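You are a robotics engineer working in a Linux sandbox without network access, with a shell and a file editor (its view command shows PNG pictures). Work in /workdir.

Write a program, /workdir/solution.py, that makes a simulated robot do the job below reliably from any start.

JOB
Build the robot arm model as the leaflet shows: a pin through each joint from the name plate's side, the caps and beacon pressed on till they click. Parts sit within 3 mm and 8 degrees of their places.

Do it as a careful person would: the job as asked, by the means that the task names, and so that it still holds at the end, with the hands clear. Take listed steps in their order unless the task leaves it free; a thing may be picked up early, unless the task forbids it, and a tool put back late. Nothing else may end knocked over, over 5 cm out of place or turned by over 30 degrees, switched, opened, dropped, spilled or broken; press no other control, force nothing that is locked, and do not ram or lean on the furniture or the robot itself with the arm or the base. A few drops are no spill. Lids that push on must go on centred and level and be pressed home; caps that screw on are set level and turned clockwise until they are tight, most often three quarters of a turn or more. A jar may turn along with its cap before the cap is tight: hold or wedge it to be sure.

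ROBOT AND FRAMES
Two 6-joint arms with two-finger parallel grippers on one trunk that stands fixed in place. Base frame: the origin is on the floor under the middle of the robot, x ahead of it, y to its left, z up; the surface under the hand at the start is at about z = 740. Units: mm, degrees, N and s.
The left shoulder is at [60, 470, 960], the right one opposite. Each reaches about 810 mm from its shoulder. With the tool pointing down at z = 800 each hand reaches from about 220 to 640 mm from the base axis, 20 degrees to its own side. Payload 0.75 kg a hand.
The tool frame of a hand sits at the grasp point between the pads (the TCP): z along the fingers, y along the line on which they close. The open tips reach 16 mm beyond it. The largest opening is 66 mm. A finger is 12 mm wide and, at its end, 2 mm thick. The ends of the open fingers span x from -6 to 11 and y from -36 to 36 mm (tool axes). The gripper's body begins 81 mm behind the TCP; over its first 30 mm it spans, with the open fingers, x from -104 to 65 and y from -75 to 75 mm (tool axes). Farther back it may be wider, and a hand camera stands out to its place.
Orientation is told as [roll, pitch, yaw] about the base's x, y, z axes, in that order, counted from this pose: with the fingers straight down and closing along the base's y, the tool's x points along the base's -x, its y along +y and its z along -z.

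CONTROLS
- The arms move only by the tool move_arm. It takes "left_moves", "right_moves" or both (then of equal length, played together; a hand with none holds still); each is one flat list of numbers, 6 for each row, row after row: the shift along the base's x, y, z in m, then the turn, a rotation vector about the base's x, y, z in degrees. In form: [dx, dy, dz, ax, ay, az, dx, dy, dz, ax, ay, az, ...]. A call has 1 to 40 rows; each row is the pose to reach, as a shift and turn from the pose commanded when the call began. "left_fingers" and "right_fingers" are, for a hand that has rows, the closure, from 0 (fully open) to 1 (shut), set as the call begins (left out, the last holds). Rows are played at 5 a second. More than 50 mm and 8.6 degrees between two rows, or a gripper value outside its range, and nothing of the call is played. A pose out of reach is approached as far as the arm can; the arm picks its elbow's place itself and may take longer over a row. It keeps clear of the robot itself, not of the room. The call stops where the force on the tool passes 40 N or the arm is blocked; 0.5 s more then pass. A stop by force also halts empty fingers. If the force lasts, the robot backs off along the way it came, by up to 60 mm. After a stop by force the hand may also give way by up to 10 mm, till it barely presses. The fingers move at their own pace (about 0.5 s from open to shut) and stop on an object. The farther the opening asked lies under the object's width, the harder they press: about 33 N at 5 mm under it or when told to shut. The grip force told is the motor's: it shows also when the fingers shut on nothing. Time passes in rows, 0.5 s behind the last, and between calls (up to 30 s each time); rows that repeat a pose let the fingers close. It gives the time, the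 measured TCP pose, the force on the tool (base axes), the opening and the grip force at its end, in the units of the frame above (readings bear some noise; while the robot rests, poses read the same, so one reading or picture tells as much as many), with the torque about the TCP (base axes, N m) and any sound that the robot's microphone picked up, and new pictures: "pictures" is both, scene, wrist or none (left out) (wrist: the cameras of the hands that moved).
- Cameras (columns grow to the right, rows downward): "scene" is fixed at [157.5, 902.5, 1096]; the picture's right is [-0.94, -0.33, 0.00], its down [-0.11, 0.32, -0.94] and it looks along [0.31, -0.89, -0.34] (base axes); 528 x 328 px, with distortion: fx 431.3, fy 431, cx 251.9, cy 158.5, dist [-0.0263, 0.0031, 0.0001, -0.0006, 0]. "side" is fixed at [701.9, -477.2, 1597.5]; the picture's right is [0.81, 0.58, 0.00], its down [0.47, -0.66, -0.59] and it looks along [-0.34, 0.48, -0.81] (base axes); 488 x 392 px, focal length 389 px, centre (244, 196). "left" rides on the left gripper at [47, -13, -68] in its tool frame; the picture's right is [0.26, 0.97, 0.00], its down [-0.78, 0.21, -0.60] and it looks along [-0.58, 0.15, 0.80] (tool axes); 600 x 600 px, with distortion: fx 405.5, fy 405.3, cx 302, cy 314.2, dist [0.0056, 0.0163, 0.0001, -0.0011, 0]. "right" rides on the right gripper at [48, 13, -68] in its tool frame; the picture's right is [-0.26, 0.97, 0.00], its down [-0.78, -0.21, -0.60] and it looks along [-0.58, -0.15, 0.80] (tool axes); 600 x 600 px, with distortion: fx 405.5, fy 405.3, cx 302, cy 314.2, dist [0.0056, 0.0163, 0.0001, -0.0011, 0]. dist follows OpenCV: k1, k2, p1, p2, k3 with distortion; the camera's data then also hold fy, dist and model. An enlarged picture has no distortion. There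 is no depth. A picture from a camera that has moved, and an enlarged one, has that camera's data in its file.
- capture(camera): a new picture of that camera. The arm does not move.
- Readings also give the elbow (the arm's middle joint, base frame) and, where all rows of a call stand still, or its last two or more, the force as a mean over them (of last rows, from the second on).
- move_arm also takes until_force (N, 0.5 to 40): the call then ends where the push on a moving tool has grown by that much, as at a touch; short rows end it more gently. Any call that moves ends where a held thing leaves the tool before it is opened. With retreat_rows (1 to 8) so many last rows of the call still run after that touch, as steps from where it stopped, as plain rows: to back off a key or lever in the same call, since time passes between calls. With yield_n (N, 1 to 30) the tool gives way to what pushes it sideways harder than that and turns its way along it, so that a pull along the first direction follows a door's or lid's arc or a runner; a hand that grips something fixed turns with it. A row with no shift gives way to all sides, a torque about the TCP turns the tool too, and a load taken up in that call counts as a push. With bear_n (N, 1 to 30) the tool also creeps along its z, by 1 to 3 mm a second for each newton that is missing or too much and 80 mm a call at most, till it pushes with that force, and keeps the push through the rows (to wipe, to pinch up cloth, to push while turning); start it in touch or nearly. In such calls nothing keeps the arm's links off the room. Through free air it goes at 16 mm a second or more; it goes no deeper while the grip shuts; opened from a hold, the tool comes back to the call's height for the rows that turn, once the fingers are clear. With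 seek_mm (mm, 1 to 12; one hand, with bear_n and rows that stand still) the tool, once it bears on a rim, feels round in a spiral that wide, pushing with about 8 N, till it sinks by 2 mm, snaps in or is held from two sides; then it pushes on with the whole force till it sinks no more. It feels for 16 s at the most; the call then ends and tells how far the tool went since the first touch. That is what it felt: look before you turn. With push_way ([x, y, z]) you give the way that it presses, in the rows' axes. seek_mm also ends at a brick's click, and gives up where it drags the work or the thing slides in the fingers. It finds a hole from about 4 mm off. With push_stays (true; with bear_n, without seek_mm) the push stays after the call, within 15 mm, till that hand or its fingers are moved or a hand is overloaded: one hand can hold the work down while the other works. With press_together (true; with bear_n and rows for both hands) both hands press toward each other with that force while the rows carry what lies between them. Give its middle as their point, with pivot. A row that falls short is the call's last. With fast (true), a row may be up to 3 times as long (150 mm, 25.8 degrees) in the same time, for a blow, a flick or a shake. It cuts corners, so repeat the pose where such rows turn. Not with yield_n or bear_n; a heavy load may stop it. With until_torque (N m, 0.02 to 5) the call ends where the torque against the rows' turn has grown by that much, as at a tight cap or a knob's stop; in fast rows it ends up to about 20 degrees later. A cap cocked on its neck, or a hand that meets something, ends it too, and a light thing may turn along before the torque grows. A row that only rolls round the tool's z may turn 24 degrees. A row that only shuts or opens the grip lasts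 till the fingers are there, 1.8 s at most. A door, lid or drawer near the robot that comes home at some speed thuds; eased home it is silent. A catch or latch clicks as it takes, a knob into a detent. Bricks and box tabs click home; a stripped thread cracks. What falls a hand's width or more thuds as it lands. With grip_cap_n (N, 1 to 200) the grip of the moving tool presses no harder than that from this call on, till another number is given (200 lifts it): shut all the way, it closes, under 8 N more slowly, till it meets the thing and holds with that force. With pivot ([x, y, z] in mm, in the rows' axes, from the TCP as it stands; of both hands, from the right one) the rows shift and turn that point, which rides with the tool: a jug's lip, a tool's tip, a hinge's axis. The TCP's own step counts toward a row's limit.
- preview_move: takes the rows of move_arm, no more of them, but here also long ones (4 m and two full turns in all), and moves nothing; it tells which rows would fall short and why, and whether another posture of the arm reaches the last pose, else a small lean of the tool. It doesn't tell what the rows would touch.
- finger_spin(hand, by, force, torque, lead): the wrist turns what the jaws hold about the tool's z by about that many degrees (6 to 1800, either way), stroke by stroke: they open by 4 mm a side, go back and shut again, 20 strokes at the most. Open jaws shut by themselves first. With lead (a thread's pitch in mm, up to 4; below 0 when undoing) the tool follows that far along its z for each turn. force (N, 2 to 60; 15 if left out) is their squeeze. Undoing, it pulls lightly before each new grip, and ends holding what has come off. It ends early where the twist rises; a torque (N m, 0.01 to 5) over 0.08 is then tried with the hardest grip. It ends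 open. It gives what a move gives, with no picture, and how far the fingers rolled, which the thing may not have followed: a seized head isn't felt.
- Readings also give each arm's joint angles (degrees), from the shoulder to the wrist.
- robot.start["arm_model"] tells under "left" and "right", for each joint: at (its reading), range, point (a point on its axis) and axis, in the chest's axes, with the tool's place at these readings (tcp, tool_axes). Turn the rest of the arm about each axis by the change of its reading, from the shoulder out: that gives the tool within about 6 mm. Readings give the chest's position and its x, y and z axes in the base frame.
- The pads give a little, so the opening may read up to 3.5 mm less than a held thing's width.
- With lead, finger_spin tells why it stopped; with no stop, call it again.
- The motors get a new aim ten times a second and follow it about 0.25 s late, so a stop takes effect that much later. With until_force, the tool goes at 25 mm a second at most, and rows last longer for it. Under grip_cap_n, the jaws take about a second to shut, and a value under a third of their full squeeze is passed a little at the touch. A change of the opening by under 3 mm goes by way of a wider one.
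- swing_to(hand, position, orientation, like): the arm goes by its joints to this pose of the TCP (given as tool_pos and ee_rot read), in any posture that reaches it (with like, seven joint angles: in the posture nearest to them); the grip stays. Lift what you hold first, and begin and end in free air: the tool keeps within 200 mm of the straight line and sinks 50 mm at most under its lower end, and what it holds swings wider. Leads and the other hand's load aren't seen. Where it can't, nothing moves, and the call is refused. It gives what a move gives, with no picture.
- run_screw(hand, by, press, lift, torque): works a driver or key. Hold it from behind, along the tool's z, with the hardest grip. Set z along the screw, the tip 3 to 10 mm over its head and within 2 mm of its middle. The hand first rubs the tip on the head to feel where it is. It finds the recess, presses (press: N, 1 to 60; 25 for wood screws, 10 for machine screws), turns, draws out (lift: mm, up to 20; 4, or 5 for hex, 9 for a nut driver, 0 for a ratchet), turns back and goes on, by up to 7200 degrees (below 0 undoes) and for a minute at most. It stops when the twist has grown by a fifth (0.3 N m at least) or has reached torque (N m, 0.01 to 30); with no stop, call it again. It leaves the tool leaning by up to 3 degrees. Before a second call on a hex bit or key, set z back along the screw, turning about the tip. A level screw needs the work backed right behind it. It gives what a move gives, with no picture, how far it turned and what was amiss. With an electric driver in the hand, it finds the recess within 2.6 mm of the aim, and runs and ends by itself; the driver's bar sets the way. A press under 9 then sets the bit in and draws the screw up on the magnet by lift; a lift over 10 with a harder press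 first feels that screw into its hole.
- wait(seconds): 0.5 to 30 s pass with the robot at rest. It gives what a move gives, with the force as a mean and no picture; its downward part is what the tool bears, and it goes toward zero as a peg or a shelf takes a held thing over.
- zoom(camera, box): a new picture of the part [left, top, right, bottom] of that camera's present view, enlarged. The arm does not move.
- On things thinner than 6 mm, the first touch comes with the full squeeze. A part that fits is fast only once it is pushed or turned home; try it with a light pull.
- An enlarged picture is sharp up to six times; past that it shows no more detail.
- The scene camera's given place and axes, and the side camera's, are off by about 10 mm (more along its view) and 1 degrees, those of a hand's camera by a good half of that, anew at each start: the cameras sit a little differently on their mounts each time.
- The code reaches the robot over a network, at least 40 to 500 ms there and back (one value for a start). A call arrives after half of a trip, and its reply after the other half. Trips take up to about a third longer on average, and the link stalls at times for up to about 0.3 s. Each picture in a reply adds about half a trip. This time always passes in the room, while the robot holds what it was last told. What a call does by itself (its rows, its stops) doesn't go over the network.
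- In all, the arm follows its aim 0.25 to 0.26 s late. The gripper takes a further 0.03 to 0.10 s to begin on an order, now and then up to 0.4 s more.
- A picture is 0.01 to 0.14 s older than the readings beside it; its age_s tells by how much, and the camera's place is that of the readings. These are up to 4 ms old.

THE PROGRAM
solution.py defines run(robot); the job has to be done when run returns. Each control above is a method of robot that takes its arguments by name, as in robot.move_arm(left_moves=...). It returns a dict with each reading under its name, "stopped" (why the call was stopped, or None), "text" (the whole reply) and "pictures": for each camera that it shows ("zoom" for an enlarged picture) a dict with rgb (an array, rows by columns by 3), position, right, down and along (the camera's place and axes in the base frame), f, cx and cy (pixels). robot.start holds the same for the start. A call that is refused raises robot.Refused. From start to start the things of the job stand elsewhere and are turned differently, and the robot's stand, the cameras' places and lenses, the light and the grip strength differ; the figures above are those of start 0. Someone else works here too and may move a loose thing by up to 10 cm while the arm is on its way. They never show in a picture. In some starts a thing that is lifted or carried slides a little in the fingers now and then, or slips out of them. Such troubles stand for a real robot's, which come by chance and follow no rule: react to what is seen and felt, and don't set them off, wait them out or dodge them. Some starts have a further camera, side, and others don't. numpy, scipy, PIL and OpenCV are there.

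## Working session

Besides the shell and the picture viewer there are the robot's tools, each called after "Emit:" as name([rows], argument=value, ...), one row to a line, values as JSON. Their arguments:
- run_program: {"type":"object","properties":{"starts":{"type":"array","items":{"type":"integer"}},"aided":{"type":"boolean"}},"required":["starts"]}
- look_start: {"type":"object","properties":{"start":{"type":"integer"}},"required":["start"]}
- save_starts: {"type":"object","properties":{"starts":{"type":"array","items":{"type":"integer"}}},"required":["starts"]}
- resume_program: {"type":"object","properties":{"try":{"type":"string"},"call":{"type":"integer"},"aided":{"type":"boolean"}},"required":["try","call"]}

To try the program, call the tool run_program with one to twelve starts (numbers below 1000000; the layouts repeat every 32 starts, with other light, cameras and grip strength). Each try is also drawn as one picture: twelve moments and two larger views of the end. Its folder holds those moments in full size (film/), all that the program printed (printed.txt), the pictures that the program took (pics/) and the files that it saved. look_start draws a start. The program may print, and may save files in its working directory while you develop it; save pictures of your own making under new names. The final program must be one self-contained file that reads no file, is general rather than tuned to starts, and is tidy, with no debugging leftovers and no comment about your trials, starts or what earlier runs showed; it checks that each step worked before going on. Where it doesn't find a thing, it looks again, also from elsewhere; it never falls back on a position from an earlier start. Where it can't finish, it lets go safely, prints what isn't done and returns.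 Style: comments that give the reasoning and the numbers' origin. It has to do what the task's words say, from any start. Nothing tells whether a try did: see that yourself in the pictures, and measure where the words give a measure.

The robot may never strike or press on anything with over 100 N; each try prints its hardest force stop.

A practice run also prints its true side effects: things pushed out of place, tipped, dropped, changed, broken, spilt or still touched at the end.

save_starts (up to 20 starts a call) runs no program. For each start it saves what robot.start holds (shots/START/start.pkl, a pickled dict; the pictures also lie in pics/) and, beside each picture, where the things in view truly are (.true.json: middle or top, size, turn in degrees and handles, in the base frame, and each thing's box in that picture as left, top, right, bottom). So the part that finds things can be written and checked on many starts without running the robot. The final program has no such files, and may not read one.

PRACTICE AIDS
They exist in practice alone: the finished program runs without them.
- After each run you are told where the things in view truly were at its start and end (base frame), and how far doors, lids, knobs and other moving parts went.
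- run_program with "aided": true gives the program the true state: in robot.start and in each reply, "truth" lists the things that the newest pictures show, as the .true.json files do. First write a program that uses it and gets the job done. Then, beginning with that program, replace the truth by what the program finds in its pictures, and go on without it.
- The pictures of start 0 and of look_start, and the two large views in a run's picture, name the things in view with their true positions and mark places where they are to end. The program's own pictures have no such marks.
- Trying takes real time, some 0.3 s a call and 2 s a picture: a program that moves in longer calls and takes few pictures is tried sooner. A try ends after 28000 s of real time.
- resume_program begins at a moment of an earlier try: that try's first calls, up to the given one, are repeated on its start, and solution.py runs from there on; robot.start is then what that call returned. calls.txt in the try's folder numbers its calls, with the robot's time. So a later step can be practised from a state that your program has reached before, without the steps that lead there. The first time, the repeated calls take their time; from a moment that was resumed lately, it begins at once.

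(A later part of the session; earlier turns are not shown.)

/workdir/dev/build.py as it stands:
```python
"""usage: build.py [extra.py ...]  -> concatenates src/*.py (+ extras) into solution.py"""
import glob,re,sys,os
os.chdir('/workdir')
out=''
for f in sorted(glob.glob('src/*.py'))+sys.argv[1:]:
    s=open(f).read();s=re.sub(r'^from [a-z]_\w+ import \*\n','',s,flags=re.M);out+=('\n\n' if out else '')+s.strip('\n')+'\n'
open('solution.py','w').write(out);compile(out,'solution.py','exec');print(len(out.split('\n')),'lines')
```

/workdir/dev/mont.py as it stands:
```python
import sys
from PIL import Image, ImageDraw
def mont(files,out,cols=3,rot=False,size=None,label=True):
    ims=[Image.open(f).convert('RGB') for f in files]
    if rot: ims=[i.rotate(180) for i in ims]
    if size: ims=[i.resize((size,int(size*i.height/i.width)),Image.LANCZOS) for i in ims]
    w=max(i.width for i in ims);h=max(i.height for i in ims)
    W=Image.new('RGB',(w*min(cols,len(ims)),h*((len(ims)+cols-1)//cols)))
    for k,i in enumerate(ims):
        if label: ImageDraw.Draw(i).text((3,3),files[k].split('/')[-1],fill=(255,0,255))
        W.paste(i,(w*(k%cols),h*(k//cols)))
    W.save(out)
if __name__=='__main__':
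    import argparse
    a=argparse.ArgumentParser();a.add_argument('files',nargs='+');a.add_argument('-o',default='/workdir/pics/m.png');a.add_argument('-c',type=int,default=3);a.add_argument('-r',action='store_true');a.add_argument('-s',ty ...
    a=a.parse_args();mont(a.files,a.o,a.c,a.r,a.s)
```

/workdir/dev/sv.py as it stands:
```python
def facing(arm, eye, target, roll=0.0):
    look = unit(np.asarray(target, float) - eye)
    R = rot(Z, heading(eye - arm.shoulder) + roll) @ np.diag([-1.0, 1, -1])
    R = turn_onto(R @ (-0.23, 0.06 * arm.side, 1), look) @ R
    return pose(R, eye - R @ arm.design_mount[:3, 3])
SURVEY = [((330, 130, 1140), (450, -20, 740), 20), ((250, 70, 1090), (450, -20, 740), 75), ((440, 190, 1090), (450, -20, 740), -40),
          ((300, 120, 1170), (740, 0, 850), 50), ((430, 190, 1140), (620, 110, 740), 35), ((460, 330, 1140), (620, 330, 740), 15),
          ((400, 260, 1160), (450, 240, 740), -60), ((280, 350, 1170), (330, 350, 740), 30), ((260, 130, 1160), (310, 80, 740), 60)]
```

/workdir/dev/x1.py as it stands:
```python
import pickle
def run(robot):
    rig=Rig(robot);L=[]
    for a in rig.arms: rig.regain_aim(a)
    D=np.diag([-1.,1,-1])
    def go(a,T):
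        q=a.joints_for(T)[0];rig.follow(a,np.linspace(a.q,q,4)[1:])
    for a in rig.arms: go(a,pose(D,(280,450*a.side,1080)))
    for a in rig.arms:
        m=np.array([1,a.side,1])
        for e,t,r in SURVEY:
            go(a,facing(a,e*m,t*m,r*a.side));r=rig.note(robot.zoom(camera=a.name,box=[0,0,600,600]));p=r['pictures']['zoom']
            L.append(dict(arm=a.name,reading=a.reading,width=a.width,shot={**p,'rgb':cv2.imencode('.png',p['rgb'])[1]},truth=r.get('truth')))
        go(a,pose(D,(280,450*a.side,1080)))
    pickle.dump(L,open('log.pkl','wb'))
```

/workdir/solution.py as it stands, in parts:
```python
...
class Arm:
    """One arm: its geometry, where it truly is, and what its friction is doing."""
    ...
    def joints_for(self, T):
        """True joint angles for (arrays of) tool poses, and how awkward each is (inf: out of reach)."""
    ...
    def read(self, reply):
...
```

Emit:
run_program(starts=[1,3,5,12,17,22,27,28], aided=true)

```text
start 1: the program crashed; ended at 12 s after 6 calls; force stops 0; side effects: none; picture: runs/017_start1/film.png
truly, at the start (base frame, mm): model base middle [331.0, -27.0, 760.0], turned 57.0 degrees; pale green base ring middle [267.0, 161.0, 745.0], turned 71.0 degrees; green shoulder middle [493.0, -9.0, 769.0], turned 179.0 degrees; model motor middle [539.0, -343.0, 754.0], turned 82.0 degrees; cream upper arm middle [421.0, 286.0, 753.0], turned -109.0 degrees; green forearm middle [614.0, 206.0, 761.0], turned -86.0 degrees; steel counterweight middle [621.0, 57.0, 747.0], turned 124.0 degrees; cream gripper head middle [426.0, 438.0, 753.0], turned 127.0 degrees; orange finger middle [465.0, 144.0, 774.0], turned -91.0 degrees; orange finger middle [518.0, 143.0, 774.0], turned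 -91.0 degrees; black joint pin middle [384.0, -211.0, 757.0], turned -88.0 degrees; black joint pin middle [386.0, -259.0, 757.0], turned -88.0 degrees; black joint pin middle [388.0, -307.0, 757.0], turned -88.0 degrees; yellow cube middle [544.0, -118.0, 751.0], turned 131.0 degrees; green name plate middle [415.0, -360.0, 761.0], turned 2.0 degrees; blue pin cap middle [441.0, -208.0, 757.0], turned -88.0 degrees
truly, at the end (base frame, mm): model base middle [331.0, -27.0, 760.0], turned 57.0 degrees; pale green base ring middle [267.0, 161.0, 745.0], turned 71.0 degrees; green shoulder middle [493.0, -9.0, 769.0], turned 179.0 degrees; model motor middle [539.0, -343.0, 754.0], turned 82.0 degrees; cream upper arm middle [421.0, 286.0, 753.0], turned -109.0 degrees; green forearm middle [614.0, 206.0, 761.0], turned -86.0 degrees; steel counterweight middle [621.0, 57.0, 747.0], turned 124.0 degrees; cream gripper head middle [426.0, 438.0, 753.0], turned 127.0 degrees; orange finger middle [465.0, 144.0, 774.0], turned -91.0 degrees; orange finger middle [518.0, 143.0, 774.0], turned -91.0 degrees; black joint pin middle [384.0, -211.0, 757.0], turned -88.0 degrees; black joint pin middle [386.0, -259.0, 757.0], turned -88.0 degrees; black joint pin middle [388.0, -307.0, 757.0], turned -88.0 degrees; yellow cube middle [544.0, -118.0, 751.0], turned 131.0 degrees; green name plate middle [415.0, -360.0, 761.0], turned 2.0 degrees; blue pin cap middle [441.0, -208.0, 757.0], turned -88.0 degrees
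Traceback (most recent call last):
  File "solution.py", line 677, in run
    go(a,facing(a,e*m,t*m,r*a.side));r=rig.note(robot.zoom(camera=a.name,box=[0,0,600,600]));p=r['pictures']['zoom']
                                       ~~~~~~~~^^^^^^^^^^^^^^^^^^^^^^^^^^^^^^^^^^^^^^^^^^^^^
  File "solution.py", line 588, in note
    arm.read(reply)
    ~~~~~~~~^^^^^^^
  File "solution.py", line 514, in read
    self.width, self.force = reply[self.name + "_width"], np.array(reply[self.name + "_contact_force"])
                             ~~~~~^^^^^^^^^^^^^^^^^^^^^^
KeyError: 'left_width'

start 3: the program crashed; ended at 9 s after 6 calls; force stops 0; side effects: none; picture: runs/017_start3/film.png
truly, at the start (base frame, mm): model base middle [483.0, -8.0, 760.0], turned -179.0 degrees; pale green base ring middle [342.0, 154.0, 745.0], turned -86.0 degrees; green shoulder middle [550.0, -187.0, 769.0], turned -3.0 degrees; model motor middle [451.0, 100.0, 754.0], turned -126.0 degrees; cream upper arm middle [617.0, 70.0, 747.0], turned -101.0 degrees; green forearm middle [739.0, 285.0, 761.0], turned 156.0 degrees; steel counterweight middle [633.0, -100.0, 747.0], turned 2.0 degrees; cream gripper head middle [342.0, 266.0, 753.0], turned 172.0 degrees; orange finger middle [502.0, 161.0, 774.0], turned -88.0 degrees; orange finger middle [555.0, 162.0, 774.0], turned -88.0 degrees; black joint pin middle [322.0, -211.0, 757.0], turned -62.0 degrees; black joint pin middle [345.0, -253.0, 757.0], turned -62.0 degrees; black joint pin middle [367.0, -296.0, 757.0], turned -62.0 degrees; yellow cube middle [526.0, -388.0, 751.0], turned 99.0 degrees; green name plate middle [414.0, -332.0, 761.0], turned 28.0 degrees; blue pin cap middle [372.0, -184.0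, 757.0], turned -62.0 degrees
truly, at the end (base frame, mm): model base middle [483.0, -8.0, 760.0], turned -179.0 degrees; pale green base ring middle [342.0, 154.0, 745.0], turned -86.0 degrees; green shoulder middle [550.0, -187.0, 769.0], turned -3.0 degrees; model motor middle [451.0, 100.0, 754.0], turned -126.0 degrees; cream upper arm middle [617.0, 70.0, 747.0], turned -101.0 degrees; green forearm middle [739.0, 285.0, 761.0], turned 156.0 degrees; steel counterweight middle [633.0, -100.0, 747.0], turned 2.0 degrees; cream gripper head middle [342.0, 266.0, 753.0], turned 172.0 degrees; orange finger middle [502.0, 161.0, 774.0], turned -88.0 degrees; orange finger middle [555.0, 162.0, 774.0], turned -88.0 degrees; black joint pin middle [322.0, -211.0, 757.0], turned -62.0 degrees; black joint pin middle [345.0, -253.0, 757.0], turned -62.0 degrees; black joint pin middle [367.0, -296.0, 757.0], turned -62.0 degrees; yellow cube middle [526.0, -388.0, 751.0], turned 99.0 degrees; green name plate middle [414.0, -332.0, 761.0], turned 28.0 degrees; blue pin cap middle [372.0, -184.0, 757.0], turned -62.0 degrees
Traceback (most recent call last):
  File "solution.py", line 677, in run
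    go(a,facing(a,e*m,t*m,r*a.side));r=rig.note(robot.zoom(camera=a.name,box=[0,0,600,600]));p=r['pictures']['zoom']
                                       ~~~~~~~~^^^^^^^^^^^^^^^^^^^^^^^^^^^^^^^^^^^^^^^^^^^^^
  File "solution.py", line 588, in note
    arm.read(reply)
    ~~~~~~~~^^^^^^^
  File "solution.py", line 514, in read
    self.width, self.force = reply[self.name + "_width"], np.array(reply[self.name + "_contact_force"])
                             ~~~~~^^^^^^^^^^^^^^^^^^^^^^
KeyError: 'left_width'

start 5: the program crashed; ended at 11 s after 6 calls; force stops 0; side effects: none; picture: runs/017_start5/film.png
truly, at the start (base frame, mm): model base middle [473.0, -26.0, 760.0], turned -93.0 degrees; pale green base ring middle [630.0, 279.0, 745.0], turned 20.0 degrees; green shoulder middle [351.0, 57.0, 769.0], turned 46.0 degrees; model motor middle [317.0, -337.0, 754.0], turned 0.0 degrees; cream upper arm middle [604.0, 21.0, 747.0], turned 164.0 degrees; green forearm middle [382.0, 292.0, 761.0], turned -77.0 degrees; steel counterweight middle [559.0, -133.0, 747.0], turned -76.0 degrees; cream gripper head middle [613.0, 296.0, 753.0], turned 121.0 degrees; orange finger middle [482.0, 155.0, 774.0], turned -93.0 degrees; orange finger middle [535.0, 153.0, 774.0], turned -93.0 degrees; black joint pin middle [523.0, -210.0, 757.0], turned -102.0 degrees; black joint pin middle [513.0, -257.0, 757.0], turned -102.0 degrees; black joint pin middle [504.0, -304.0, 757.0], turned -102.0 degrees; yellow cube middle [658.0, -178.0, 751.0], turned 114.0 degrees; green name plate middle [517.0, -362.0, 761.0], turned -12.0 degrees; blue pin cap middle [579.0, -221.0, 757.0], turned -102.0 degrees
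truly, at the end (base frame, mm): model base middle [473.0, -26.0, 760.0], turned -93.0 degrees; pale green base ring middle [630.0, 279.0, 745.0], turned 20.0 degrees; green shoulder middle [351.0, 57.0, 769.0], turned 46.0 degrees; model motor middle [317.0, -337.0, 754.0], turned 0.0 degrees; cream upper arm middle [604.0, 21.0, 747.0], turned 164.0 degrees; green forearm middle [382.0, 292.0, 761.0], turned -77.0 degrees; steel counterweight middle [559.0, -133.0, 747.0], turned -76.0 degrees; cream gripper head middle [613.0, 296.0, 753.0], turned 121.0 degrees; orange finger middle [482.0, 155.0, 774.0], turned -93.0 degrees; orange finger middle [535.0, 153.0, 774.0], turned -93.0 degrees; black joint pin middle [523.0, -210.0, 757.0], turned -102.0 degrees; black joint pin middle [513.0, -257.0, 757.0], turned -102.0 degrees; black joint pin middle [504.0, -304.0, 757.0], turned -102.0 degrees; yellow cube middle [658.0, -178.0, 751.0], turned 114.0 degrees; green name plate middle [517.0, -362.0, 761.0], turned -12.0 degrees; blue pin cap middle [579.0, -221.0, 757.0], turned -102.0 degrees
Traceback (most recent call last):
  File "solution.py", line 677, in run
    go(a,facing(a,e*m,t*m,r*a.side));r=rig.note(robot.zoom(camera=a.name,box=[0,0,600,600]));p=r['pictures']['zoom']
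                                       ~~~~~~~~^^^^^^^^^^^^^^^^^^^^^^^^^^^^^^^^^^^^^^^^^^^^^
  File "solution.py", line 588, in note
    arm.read(reply)
    ~~~~~~~~^^^^^^^
  File "solution.py", line 514, in read
    self.width, self.force = reply[self.name + "_width"], np.array(reply[self.name + "_contact_force"])
                             ~~~~~^^^^^^^^^^^^^^^^^^^^^^
KeyError: 'left_width'

start 12: the program crashed; ended at 10 s after 6 calls; force stops 0; side effects: none; picture: runs/017_start12/film.png
truly, at the start (base frame, mm): model base middle [492.0, -112.0, 760.0], turned -144.0 degrees; pale green base ring middle [536.0, 378.0, 745.0], turned 100.0 degrees; green shoulder middle [357.0, 180.0, 769.0], turned -51.0 degrees; model motor middle [335.0, -339.0, 754.0], turned 99.0 degrees; cream upper arm middle [327.0, 51.0, 747.0], turned -86.0 degrees; green forearm middle [428.0, 292.0, 753.0], turned 87.0 degrees; steel counterweight middle [703.0, -460.0, 747.0], turned -172.0 degrees; cream gripper head middle [665.0, 241.0, 753.0], turned -51.0 degrees; orange finger middle [499.0, 40.0, 774.0], turned -92.0 degrees; orange finger middle [552.0, 38.0, 774.0], turned -92.0 degrees; black joint pin middle [448.0, -292.0, 757.0], turned -90.0 degrees; black joint pin middle [448.0, -340.0, 757.0], turned -90.0 degrees; black joint pin middle [447.0, -388.0, 757.0], turned -90.0 degrees; yellow cube middle [587.0, -308.0, 751.0], turned 19.0 degrees; green name plate middle [471.0, -442.0, 761.0], turned 0.0 degrees; blue pin cap middle [504.0, -292.0, 757.0], turned -90.0 degrees
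truly, at the end (base frame, mm): model base middle [492.0, -112.0, 760.0], turned -144.0 degrees; pale green base ring middle [536.0, 378.0, 745.0], turned 100.0 degrees; green shoulder middle [357.0, 180.0, 769.0], turned -51.0 degrees; model motor middle [335.0, -339.0, 754.0], turned 99.0 degrees; cream upper arm middle [327.0, 51.0, 747.0], turned -86.0 degrees; green forearm middle [428.0, 292.0, 753.0], turned 87.0 degrees; steel counterweight middle [703.0, -460.0, 747.0], turned -172.0 degrees; cream gripper head middle [665.0, 241.0, 753.0], turned -51.0 degrees; orange finger middle [499.0, 40.0, 774.0], turned -92.0 degrees; orange finger middle [552.0, 38.0, 774.0], turned -92.0 degrees; black joint pin middle [448.0, -292.0, 757.0], turned -90.0 degrees; black joint pin middle [448.0, -340.0, 757.0], turned -90.0 degrees; black joint pin middle [447.0, -388.0, 757.0], turned -90.0 degrees; yellow cube middle [587.0, -308.0, 751.0], turned 19.0 degrees; green name plate middle [471.0, -442.0, 761.0], turned 0.0 degrees; blue pin cap middle [504.0, -292.0, 757.0], turned -90.0 degrees
Traceback (most recent call last):
  File "solution.py", line 677, in run
    go(a,facing(a,e*m,t*m,r*a.side));r=rig.note(robot.zoom(camera=a.name,box=[0,0,600,600]));p=r['pictures']['zoom']
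                                       ~~~~~~~~^^^^^^^^^^^^^^^^^^^^^^^^^^^^^^^^^^^^^^^^^^^^^
  File "solution.py", line 588, in note
    arm.read(reply)
    ~~~~~~~~^^^^^^^
  File "solution.py", line 514, in read
    self.width, self.force = reply[self.name + "_width"], np.array(reply[self.name + "_contact_force"])
                             ~~~~~^^^^^^^^^^^^^^^^^^^^^^
KeyError: 'left_width'

start 17: the program crashed; ended at 12 s after 6 calls; force stops 0; side effects: none; picture: runs/017_start17/film.png
truly, at the start (base frame, mm): model base middle [579.0, -10.0, 760.0], turned -142.0 degrees; pale green base ring middle [668.0, 290.0, 745.0], turned -127.0 degrees; green shoulder middle [385.0, -84.0, 769.0], turned -113.0 degrees; model motor middle [646.0, -292.0, 754.0], turned -45.0 degrees; cream upper arm middle [310.0, 264.0, 747.0], turned 52.0 degrees; green forearm middle [647.0, 244.0, 756.0], turned 45.0 degrees; steel counterweight middle [599.0, -222.0, 747.0], turned -125.0 degrees; cream gripper head middle [479.0, 222.0, 759.0], turned -109.0 degrees; orange finger middle [485.0, 138.0, 774.0], turned -90.0 degrees; orange finger middle [538.0, 138.0, 774.0], turned -90.0 degrees; black joint pin middle [420.0, -229.0, 757.0], turned -85.0 degrees; black joint pin middle [425.0, -277.0, 757.0], turned -85.0 degrees; black joint pin middle [429.0, -325.0, 757.0], turned -85.0 degrees; yellow cube middle [471.0, -144.0, 751.0], turned 61.0 degrees; green name plate middle [459.0, -377.0, 761.0], turned 5.0 degrees; blue pin cap middle [477.0, -224.0, 757.0], turned -85.0 degrees
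truly, at the end (base frame, mm): model base middle [579.0, -10.0, 760.0], turned -142.0 degrees; pale green base ring middle [668.0, 290.0, 745.0], turned -127.0 degrees; green shoulder middle [385.0, -84.0, 769.0], turned -113.0 degrees; model motor middle [646.0, -292.0, 754.0], turned -45.0 degrees; cream upper arm middle [310.0, 264.0, 747.0], turned 52.0 degrees; green forearm middle [647.0, 244.0, 756.0], turned 45.0 degrees; steel counterweight middle [599.0, -222.0, 747.0], turned -125.0 degrees; cream gripper head middle [479.0, 222.0, 759.0], turned -109.0 degrees; orange finger middle [485.0, 138.0, 774.0], turned -90.0 degrees; orange finger middle [538.0, 138.0, 774.0], turned -90.0 degrees; black joint pin middle [420.0, -229.0, 757.0], turned -85.0 degrees; black joint pin middle [425.0, -277.0, 757.0], turned -85.0 degrees; black joint pin middle [429.0, -325.0, 757.0], turned -85.0 degrees; yellow cube middle [471.0, -144.0, 751.0], turned 61.0 degrees; green name plate middle [459.0, -377.0, 761.0], turned 5.0 degrees; blue pin cap middle [477.0, -224.0, 757.0], turned -85.0 degrees
Traceback (most recent call last):
  File "solution.py", line 677, in run
    go(a,facing(a,e*m,t*m,r*a.side));r=rig.note(robot.zoom(camera=a.name,box=[0,0,600,600]));p=r['pictures']['zoom']
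                                       ~~~~~~~~^^^^^^^^^^^^^^^^^^^^^^^^^^^^^^^^^^^^^^^^^^^^^
  File "solution.py", line 588, in note
    arm.read(reply)
    ~~~~~~~~^^^^^^^
  File "solution.py", line 514, in read
    self.width, self.force = reply[self.name + "_width"], np.array(reply[self.name + "_contact_force"])
                             ~~~~~^^^^^^^^^^^^^^^^^^^^^^
KeyError: 'left_width'

start 22: the program crashed; ended at 10 s after 6 calls; force stops 0; side effects: none; picture: runs/017_start22/film.png
truly, at the start (base frame, mm): model base middle [443.0, -66.0, 760.0], turned -174.0 degrees; pale green base ring middle [705.0, 380.0, 745.0], turned 76.0 degrees; green shoulder middle [624.0, -9.0, 769.0], turned 37.0 degrees; model motor middle [725.0, -278.0, 754.0], turned -167.0 degrees; cream upper arm middle [443.0, 423.0, 747.0], turned 82.0 degrees; green forearm middle [297.0, 189.0, 755.0], turned -138.0 degrees; steel counterweight middle [464.0, -466.0, 747.0], turned 177.0 degrees; cream gripper head middle [620.0, 160.0, 753.0], turned -53.0 degrees; orange finger middle [442.0, 115.0, 774.0], turned -69.0 degrees; orange finger middle [492.0, 135.0, 774.0], turned -69.0 degrees; black joint pin middle [482.0, -223.0, 757.0], turned -117.0 degrees; black joint pin middle [460.0, -266.0, 757.0], turned -117.0 degrees; black joint pin middle [438.0, -309.0, 757.0], turned -117.0 degrees; yellow cube middle [588.0, -465.0, 751.0], turned 31.0 degrees; green name plate middle [436.0, -368.0, 761.0], turned -27.0 degrees; blue pin cap middle [532.0, -249.0, 757.0], turned -117.0 degrees
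truly, at the end (base frame, mm): model base middle [443.0, -66.0, 760.0], turned -174.0 degrees; pale green base ring middle [705.0, 380.0, 745.0], turned 76.0 degrees; green shoulder middle [624.0, -9.0, 769.0], turned 37.0 degrees; model motor middle [725.0, -278.0, 754.0], turned -167.0 degrees; cream upper arm middle [443.0, 423.0, 747.0], turned 82.0 degrees; green forearm middle [297.0, 189.0, 755.0], turned -138.0 degrees; steel counterweight middle [464.0, -466.0, 747.0], turned 177.0 degrees; cream gripper head middle [620.0, 160.0, 753.0], turned -53.0 degrees; orange finger middle [442.0, 115.0, 774.0], turned -69.0 degrees; orange finger middle [492.0, 135.0, 774.0], turned -69.0 degrees; black joint pin middle [482.0, -223.0, 757.0], turned -117.0 degrees; black joint pin middle [460.0, -266.0, 757.0], turned -117.0 degrees; black joint pin middle [438.0, -309.0, 757.0], turned -117.0 degrees; yellow cube middle [588.0, -465.0, 751.0], turned 31.0 degrees; green name plate middle [436.0, -368.0, 761.0], turned -27.0 degrees; blue pin cap middle [532.0, -249.0, 757.0], turned -117.0 degrees
Traceback (most recent call last):
  File "solution.py", line 677, in run
    go(a,facing(a,e*m,t*m,r*a.side));r=rig.note(robot.zoom(camera=a.name,box=[0,0,600,600]));p=r['pictures']['zoom']
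                                       ~~~~~~~~^^^^^^^^^^^^^^^^^^^^^^^^^^^^^^^^^^^^^^^^^^^^^
  File "solution.py", line 588, in note
    arm.read(reply)
    ~~~~~~~~^^^^^^^
  File "solution.py", line 514, in read
    self.width, self.force = reply[self.name + "_width"], np.array(reply[self.name + "_contact_force"])
                             ~~~~~^^^^^^^^^^^^^^^^^^^^^^
KeyError: 'left_width'

start 27: the program crashed; ended at 11 s after 6 calls; force stops 0; side effects: none; picture: runs/017_start27/film.png
truly, at the start (base frame, mm): model base middle [495.0, -6.0, 760.0], turned -163.0 degrees; pale green base ring middle [478.0, 461.0, 745.0], turned 94.0 degrees; green shoulder middle [756.0, 291.0, 769.0], turned 90.0 degrees; model motor middle [635.0, -225.0, 754.0], turned -96.0 degrees; cream upper arm middle [290.0, 263.0, 747.0], turned 23.0 degrees; green forearm middle [536.0, 207.0, 764.0], turned 16.0 degrees; steel counterweight middle [725.0, -415.0, 747.0], turned -157.0 degrees; cream gripper head middle [544.0, 383.0, 760.0], turned -141.0 degrees; orange finger middle [485.0, 138.0, 774.0], turned -90.0 degrees; orange finger middle [538.0, 138.0, 774.0], turned -90.0 degrees; black joint pin middle [462.0, -206.0, 757.0], turned -74.0 degrees; black joint pin middle [475.0, -252.0, 757.0], turned -74.0 degrees; black joint pin middle [489.0, -298.0, 757.0], turned -74.0 degrees; yellow cube middle [645.0, -118.0, 751.0], turned 63.0 degrees; green name plate middle [528.0, -343.0, 761.0], turned 16.0 degrees; blue pin cap middle [516.0, -190.0, 757.0], turned -74.0 degrees
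truly, at the end (base frame, mm): model base middle [495.0, -6.0, 760.0], turned -163.0 degrees; pale green base ring middle [478.0, 461.0, 745.0], turned 94.0 degrees; green shoulder middle [756.0, 291.0, 769.0], turned 90.0 degrees; model motor middle [635.0, -225.0, 754.0], turned -96.0 degrees; cream upper arm middle [290.0, 263.0, 747.0], turned 23.0 degrees; green forearm middle [536.0, 207.0, 764.0], turned 16.0 degrees; steel counterweight middle [725.0, -415.0, 747.0], turned -157.0 degrees; cream gripper head middle [544.0, 383.0, 760.0], turned -141.0 degrees; orange finger middle [485.0, 138.0, 774.0], turned -90.0 degrees; orange finger middle [538.0, 138.0, 774.0], turned -90.0 degrees; black joint pin middle [462.0, -206.0, 757.0], turned -74.0 degrees; black joint pin middle [475.0, -252.0, 757.0], turned -74.0 degrees; black joint pin middle [489.0, -298.0, 757.0], turned -74.0 degrees; yellow cube middle [645.0, -118.0, 751.0], turned 63.0 degrees; green name plate middle [528.0, -343.0, 761.0], turned 16.0 degrees; blue pin cap middle [516.0, -190.0, 757.0], turned -74.0 degrees
Traceback (most recent call last):
  File "solution.py", line 677, in run
    go(a,facing(a,e*m,t*m,r*a.side));r=rig.note(robot.zoom(camera=a.name,box=[0,0,600,600]));p=r['pictures']['zoom']
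                                       ~~~~~~~~^^^^^^^^^^^^^^^^^^^^^^^^^^^^^^^^^^^^^^^^^^^^^
  File "solution.py", line 588, in note
    arm.read(reply)
    ~~~~~~~~^^^^^^^
  File "solution.py", line 514, in read
    self.width, self.force = reply[self.name + "_width"], np.array(reply[self.name + "_contact_force"])
                             ~~~~~^^^^^^^^^^^^^^^^^^^^^^
KeyError: 'left_width'

start 28: the program crashed; ended at 10 s after 6 calls; force stops 0; side effects: none; picture: runs/017_start28/film.png
truly, at the start (base frame, mm): model base middle [501.0, -109.0, 760.0], turned -85.0 degrees; pale green base ring middle [641.0, 218.0, 745.0], turned -6.0 degrees; green shoulder middle [553.0, 109.0, 769.0], turned -86.0 degrees; model motor middle [370.0, -28.0, 754.0], turned -70.0 degrees; cream upper arm middle [299.0, 101.0, 752.0], turned -100.0 degrees; green forearm middle [405.0, 320.0, 761.0], turned -174.0 degrees; steel counterweight middle [618.0, -389.0, 747.0], turned 89.0 degrees; cream gripper head middle [716.0, 220.0, 753.0], turned 87.0 degrees; orange finger middle [373.0, 64.0, 774.0], turned -96.0 degrees; orange finger middle [425.0, 58.0, 774.0], turned -96.0 degrees; black joint pin middle [439.0, -273.0, 757.0], turned -87.0 degrees; black joint pin middle [442.0, -321.0, 757.0], turned -87.0 degrees; black joint pin middle [444.0, -368.0, 757.0], turned -87.0 degrees; yellow cube middle [648.0, -262.0, 751.0], turned 101.0 degrees; green name plate middle [472.0, -421.0, 761.0], turned 3.0 degrees; blue pin cap middle [496.0, -270.0, 757.0], turned -87.0 degrees
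truly, at the end (base frame, mm): model base middle [501.0, -109.0, 760.0], turned -85.0 degrees; pale green base ring middle [641.0, 218.0, 745.0], turned -6.0 degrees; green shoulder middle [553.0, 109.0, 769.0], turned -86.0 degrees; model motor middle [370.0, -28.0, 754.0], turned -70.0 degrees; cream upper arm middle [299.0, 101.0, 752.0], turned -100.0 degrees; green forearm middle [405.0, 320.0, 761.0], turned -174.0 degrees; steel counterweight middle [618.0, -389.0, 747.0], turned 89.0 degrees; cream gripper head middle [716.0, 220.0, 753.0], turned 87.0 degrees; orange finger middle [373.0, 64.0, 774.0], turned -96.0 degrees; orange finger middle [425.0, 58.0, 774.0], turned -96.0 degrees; black joint pin middle [439.0, -273.0, 757.0], turned -87.0 degrees; black joint pin middle [442.0, -321.0, 757.0], turned -87.0 degrees; black joint pin middle [444.0, -368.0, 757.0], turned -87.0 degrees; yellow cube middle [648.0, -262.0, 751.0], turned 101.0 degrees; green name plate middle [472.0, -421.0, 761.0], turned 3.0 degrees; blue pin cap middle [496.0, -270.0, 757.0], turned -87.0 degrees
Traceback (most recent call last):
  File "solution.py", line 677, in run
    go(a,facing(a,e*m,t*m,r*a.side));r=rig.note(robot.zoom(camera=a.name,box=[0,0,600,600]));p=r['pictures']['zoom']
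                                       ~~~~~~~~^^^^^^^^^^^^^^^^^^^^^^^^^^^^^^^^^^^^^^^^^^^^^
  File "solution.py", line 588, in note
    arm.read(reply)
    ~~~~~~~~^^^^^^^
  File "solution.py", line 514, in read
    self.width, self.force = reply[self.name + "_width"], np.array(reply[self.name + "_contact_force"])
                             ~~~~~^^^^^^^^^^^^^^^^^^^^^^
KeyError: 'left_width'
```

```bash
cd /workdir && sed -i 's/r=rig.note(robot.zoom(camera=a.name,box=\[0,0,600,600\]))/r=robot.zoom(camera=a.name,box=[0,0,600,600])/' dev/x1.py && python dev/build.py dev/sv.py dev/x1.py
```

```text
681 lines
```

Emit:
run_program(starts=[1], aided=true)

```text
start 1: the program ran to its end; ended at 79 s after 42 calls; force stops 0; side effects: none; picture: runs/018_start1/film.png
truly, at the start (base frame, mm): model base middle [331.0, -27.0, 760.0], turned 57.0 degrees; pale green base ring middle [267.0, 161.0, 745.0], turned 71.0 degrees; green shoulder middle [493.0, -9.0, 769.0], turned 179.0 degrees; model motor middle [539.0, -343.0, 754.0], turned 82.0 degrees; cream upper arm middle [421.0, 286.0, 753.0], turned -109.0 degrees; green forearm middle [614.0, 206.0, 761.0], turned -86.0 degrees; steel counterweight middle [621.0, 57.0, 747.0], turned 124.0 degrees; cream gripper head middle [426.0, 438.0, 753.0], turned 127.0 degrees; orange finger middle [465.0, 144.0, 774.0], turned -91.0 degrees; orange finger middle [518.0, 143.0, 774.0], turned -91.0 degrees; black joint pin middle [384.0, -211.0, 757.0], turned -88.0 degrees; black joint pin middle [386.0, -259.0, 757.0], turned -88.0 degrees; black joint pin middle [388.0, -307.0, 757.0], turned -88.0 degrees; yellow cube middle [544.0, -118.0, 751.0], turned 131.0 degrees; green name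 plate middle [415.0, -360.0, 761.0], turned 2.0 degrees; blue pin cap middle [441.0, -208.0, 757.0], turned -88.0 degrees
truly, at the end (base frame, mm): model base middle [331.0, -27.0, 760.0], turned 57.0 degrees; pale green base ring middle [267.0, 161.0, 745.0], turned 71.0 degrees; green shoulder middle [493.0, -9.0, 769.0], turned 179.0 degrees; model motor middle [539.0, -343.0, 754.0], turned 82.0 degrees; cream upper arm middle [421.0, 286.0, 753.0], turned -109.0 degrees; green forearm middle [614.0, 206.0, 761.0], turned -86.0 degrees; steel counterweight middle [621.0, 57.0, 747.0], turned 124.0 degrees; cream gripper head middle [426.0, 438.0, 753.0], turned 127.0 degrees; orange finger middle [465.0, 144.0, 774.0], turned -91.0 degrees; orange finger middle [518.0, 143.0, 774.0], turned -91.0 degrees; black joint pin middle [384.0, -211.0, 757.0], turned -88.0 degrees; black joint pin middle [386.0, -259.0, 757.0], turned -88.0 degrees; black joint pin middle [388.0, -307.0, 757.0], turned -88.0 degrees; yellow cube middle [544.0, -118.0, 751.0], turned 131.0 degrees; green name plate middle [415.0, -360.0, 761.0], turned 2.0 degrees; blue pin cap middle [441.0, -208.0, 757.0], turned -88.0 degrees
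```

```bash
cd /workdir && python dev/mont.py -r -c 6 -s 300 -o pics/l1.png runs/018_start1/pics/*_zoom.png; cat runs/018_start1/pics/006_zoom.json
```

```text
cat: runs/018_start1/pics/006_zoom.json: No such file or directory
```

View /workdir/pics/l1.png

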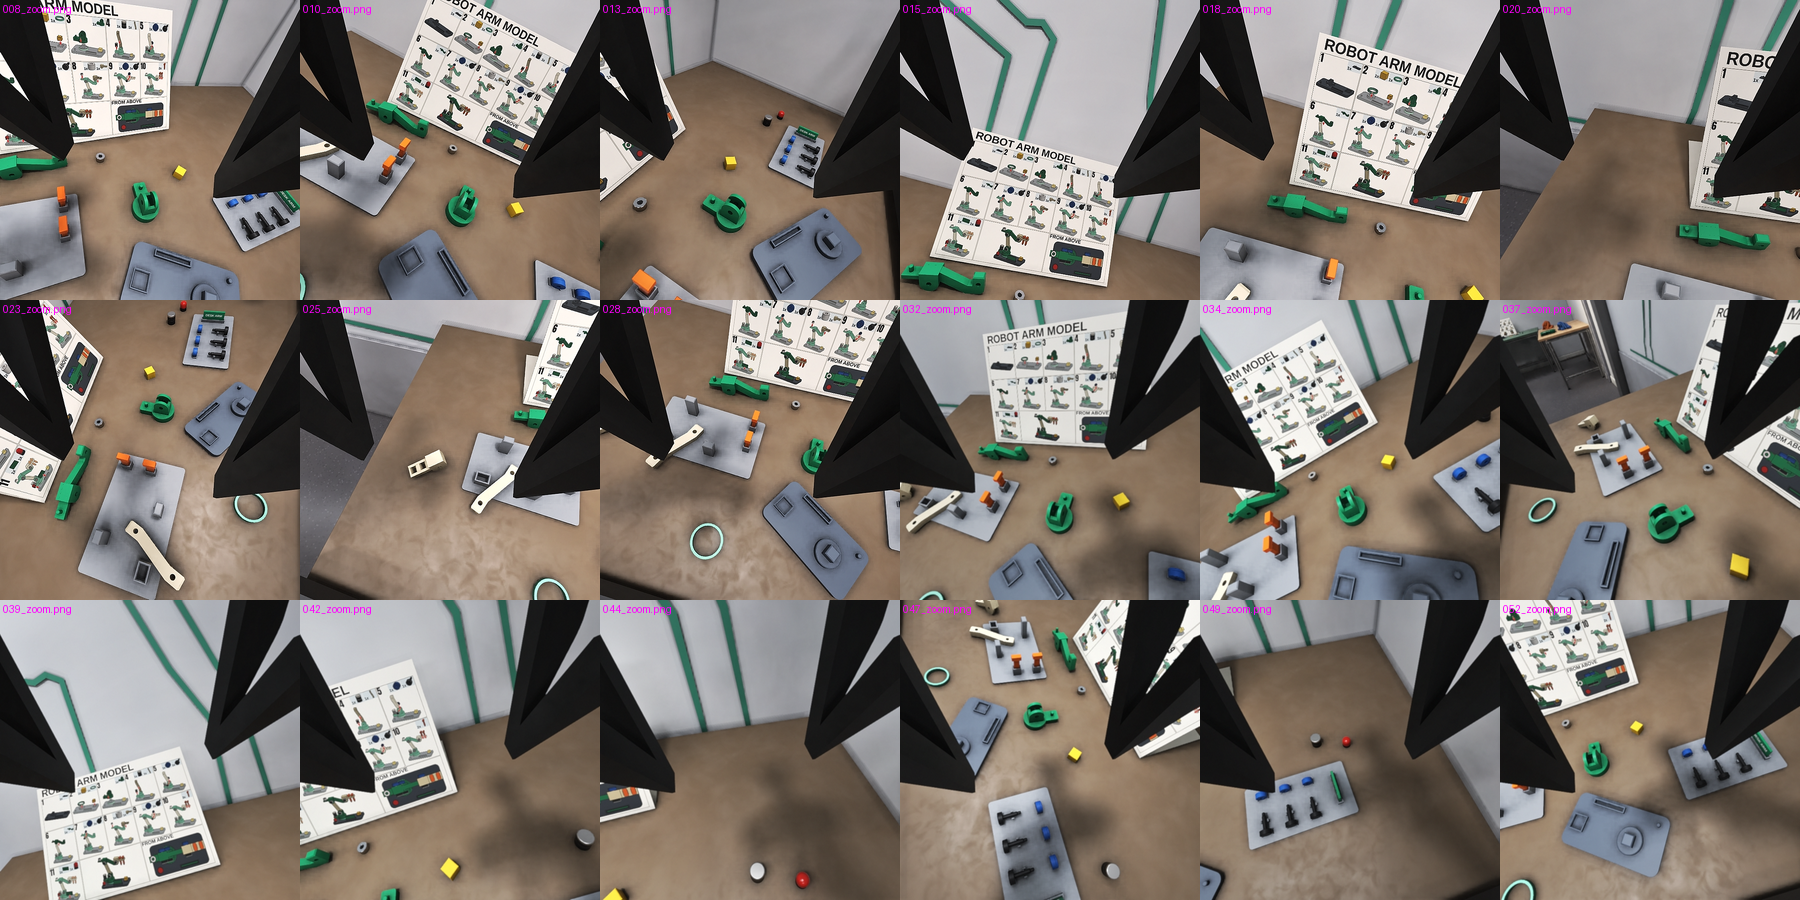

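```bash
cd /workdir && python - <<'E'
s=open('dev/sv.py').read()
s=s[:s.index('SURVEY')]+'''SURVEY = [((280, 130, 1170), (380, 20, 740), 50), ((250, 70, 1090), (400, -20, 740), 85), ((420, 190, 1110), (420, 0, 740), -40),
          ((300, 120, 1170), (640, 0, 790), 50), ((440, 300, 1140), (600, 330, 740), 15), ((400, 260, 1160), (450, 260, 740), -60),
          ((330, 230, 1170), (430, 220, 740), 40), ((280, 350, 1170), (330, 350, 740), 30)]
'''
open('dev/sv.py','w').write(s)
E
python dev/build.py dev/sv.py dev/x1.py; python - <<'E'
from solution import *
np.set_printoptions(precision=0,suppress=True)
a=Arm('left')
for e,t,r in SURVEY:
    T=facing(a,np.array(e),t,r);print(a.joints_for(T),T[:3,3])
E
```

```text
681 lines
(array([-48.,  10.,  71., -11.,  89., -38.]), array(0.)) [ 328.  115. 1103.]
(array([-58.,   6.,  92.,  -2.,  59., -72.]), array(0.)) [ 305.   70. 1027.]
(array([-36.,  28.,  53., -16.,  95.,  42.]), array(0.)) [ 434.  129. 1054.]
(array([-54.,   5.,  76.,  13.,  70., -45.]), array(0.)) [ 375.  109. 1133.]
(array([-23.,  18.,  63.,   6.,  93., -13.]), array(0.)) [ 498.  308. 1080.]
(array([-40.,  19.,  61.,  13., 106.,  53.]), array(0.)) [ 417.  229. 1084.]
(array([-35.,   6.,  75.,  -3.,  97., -33.]), array(0.)) [ 378.  235. 1101.]
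(array([-19., -11.,  96.,  -6., 100., -21.]), array(0.)) [ 319.  359. 1097.]
```

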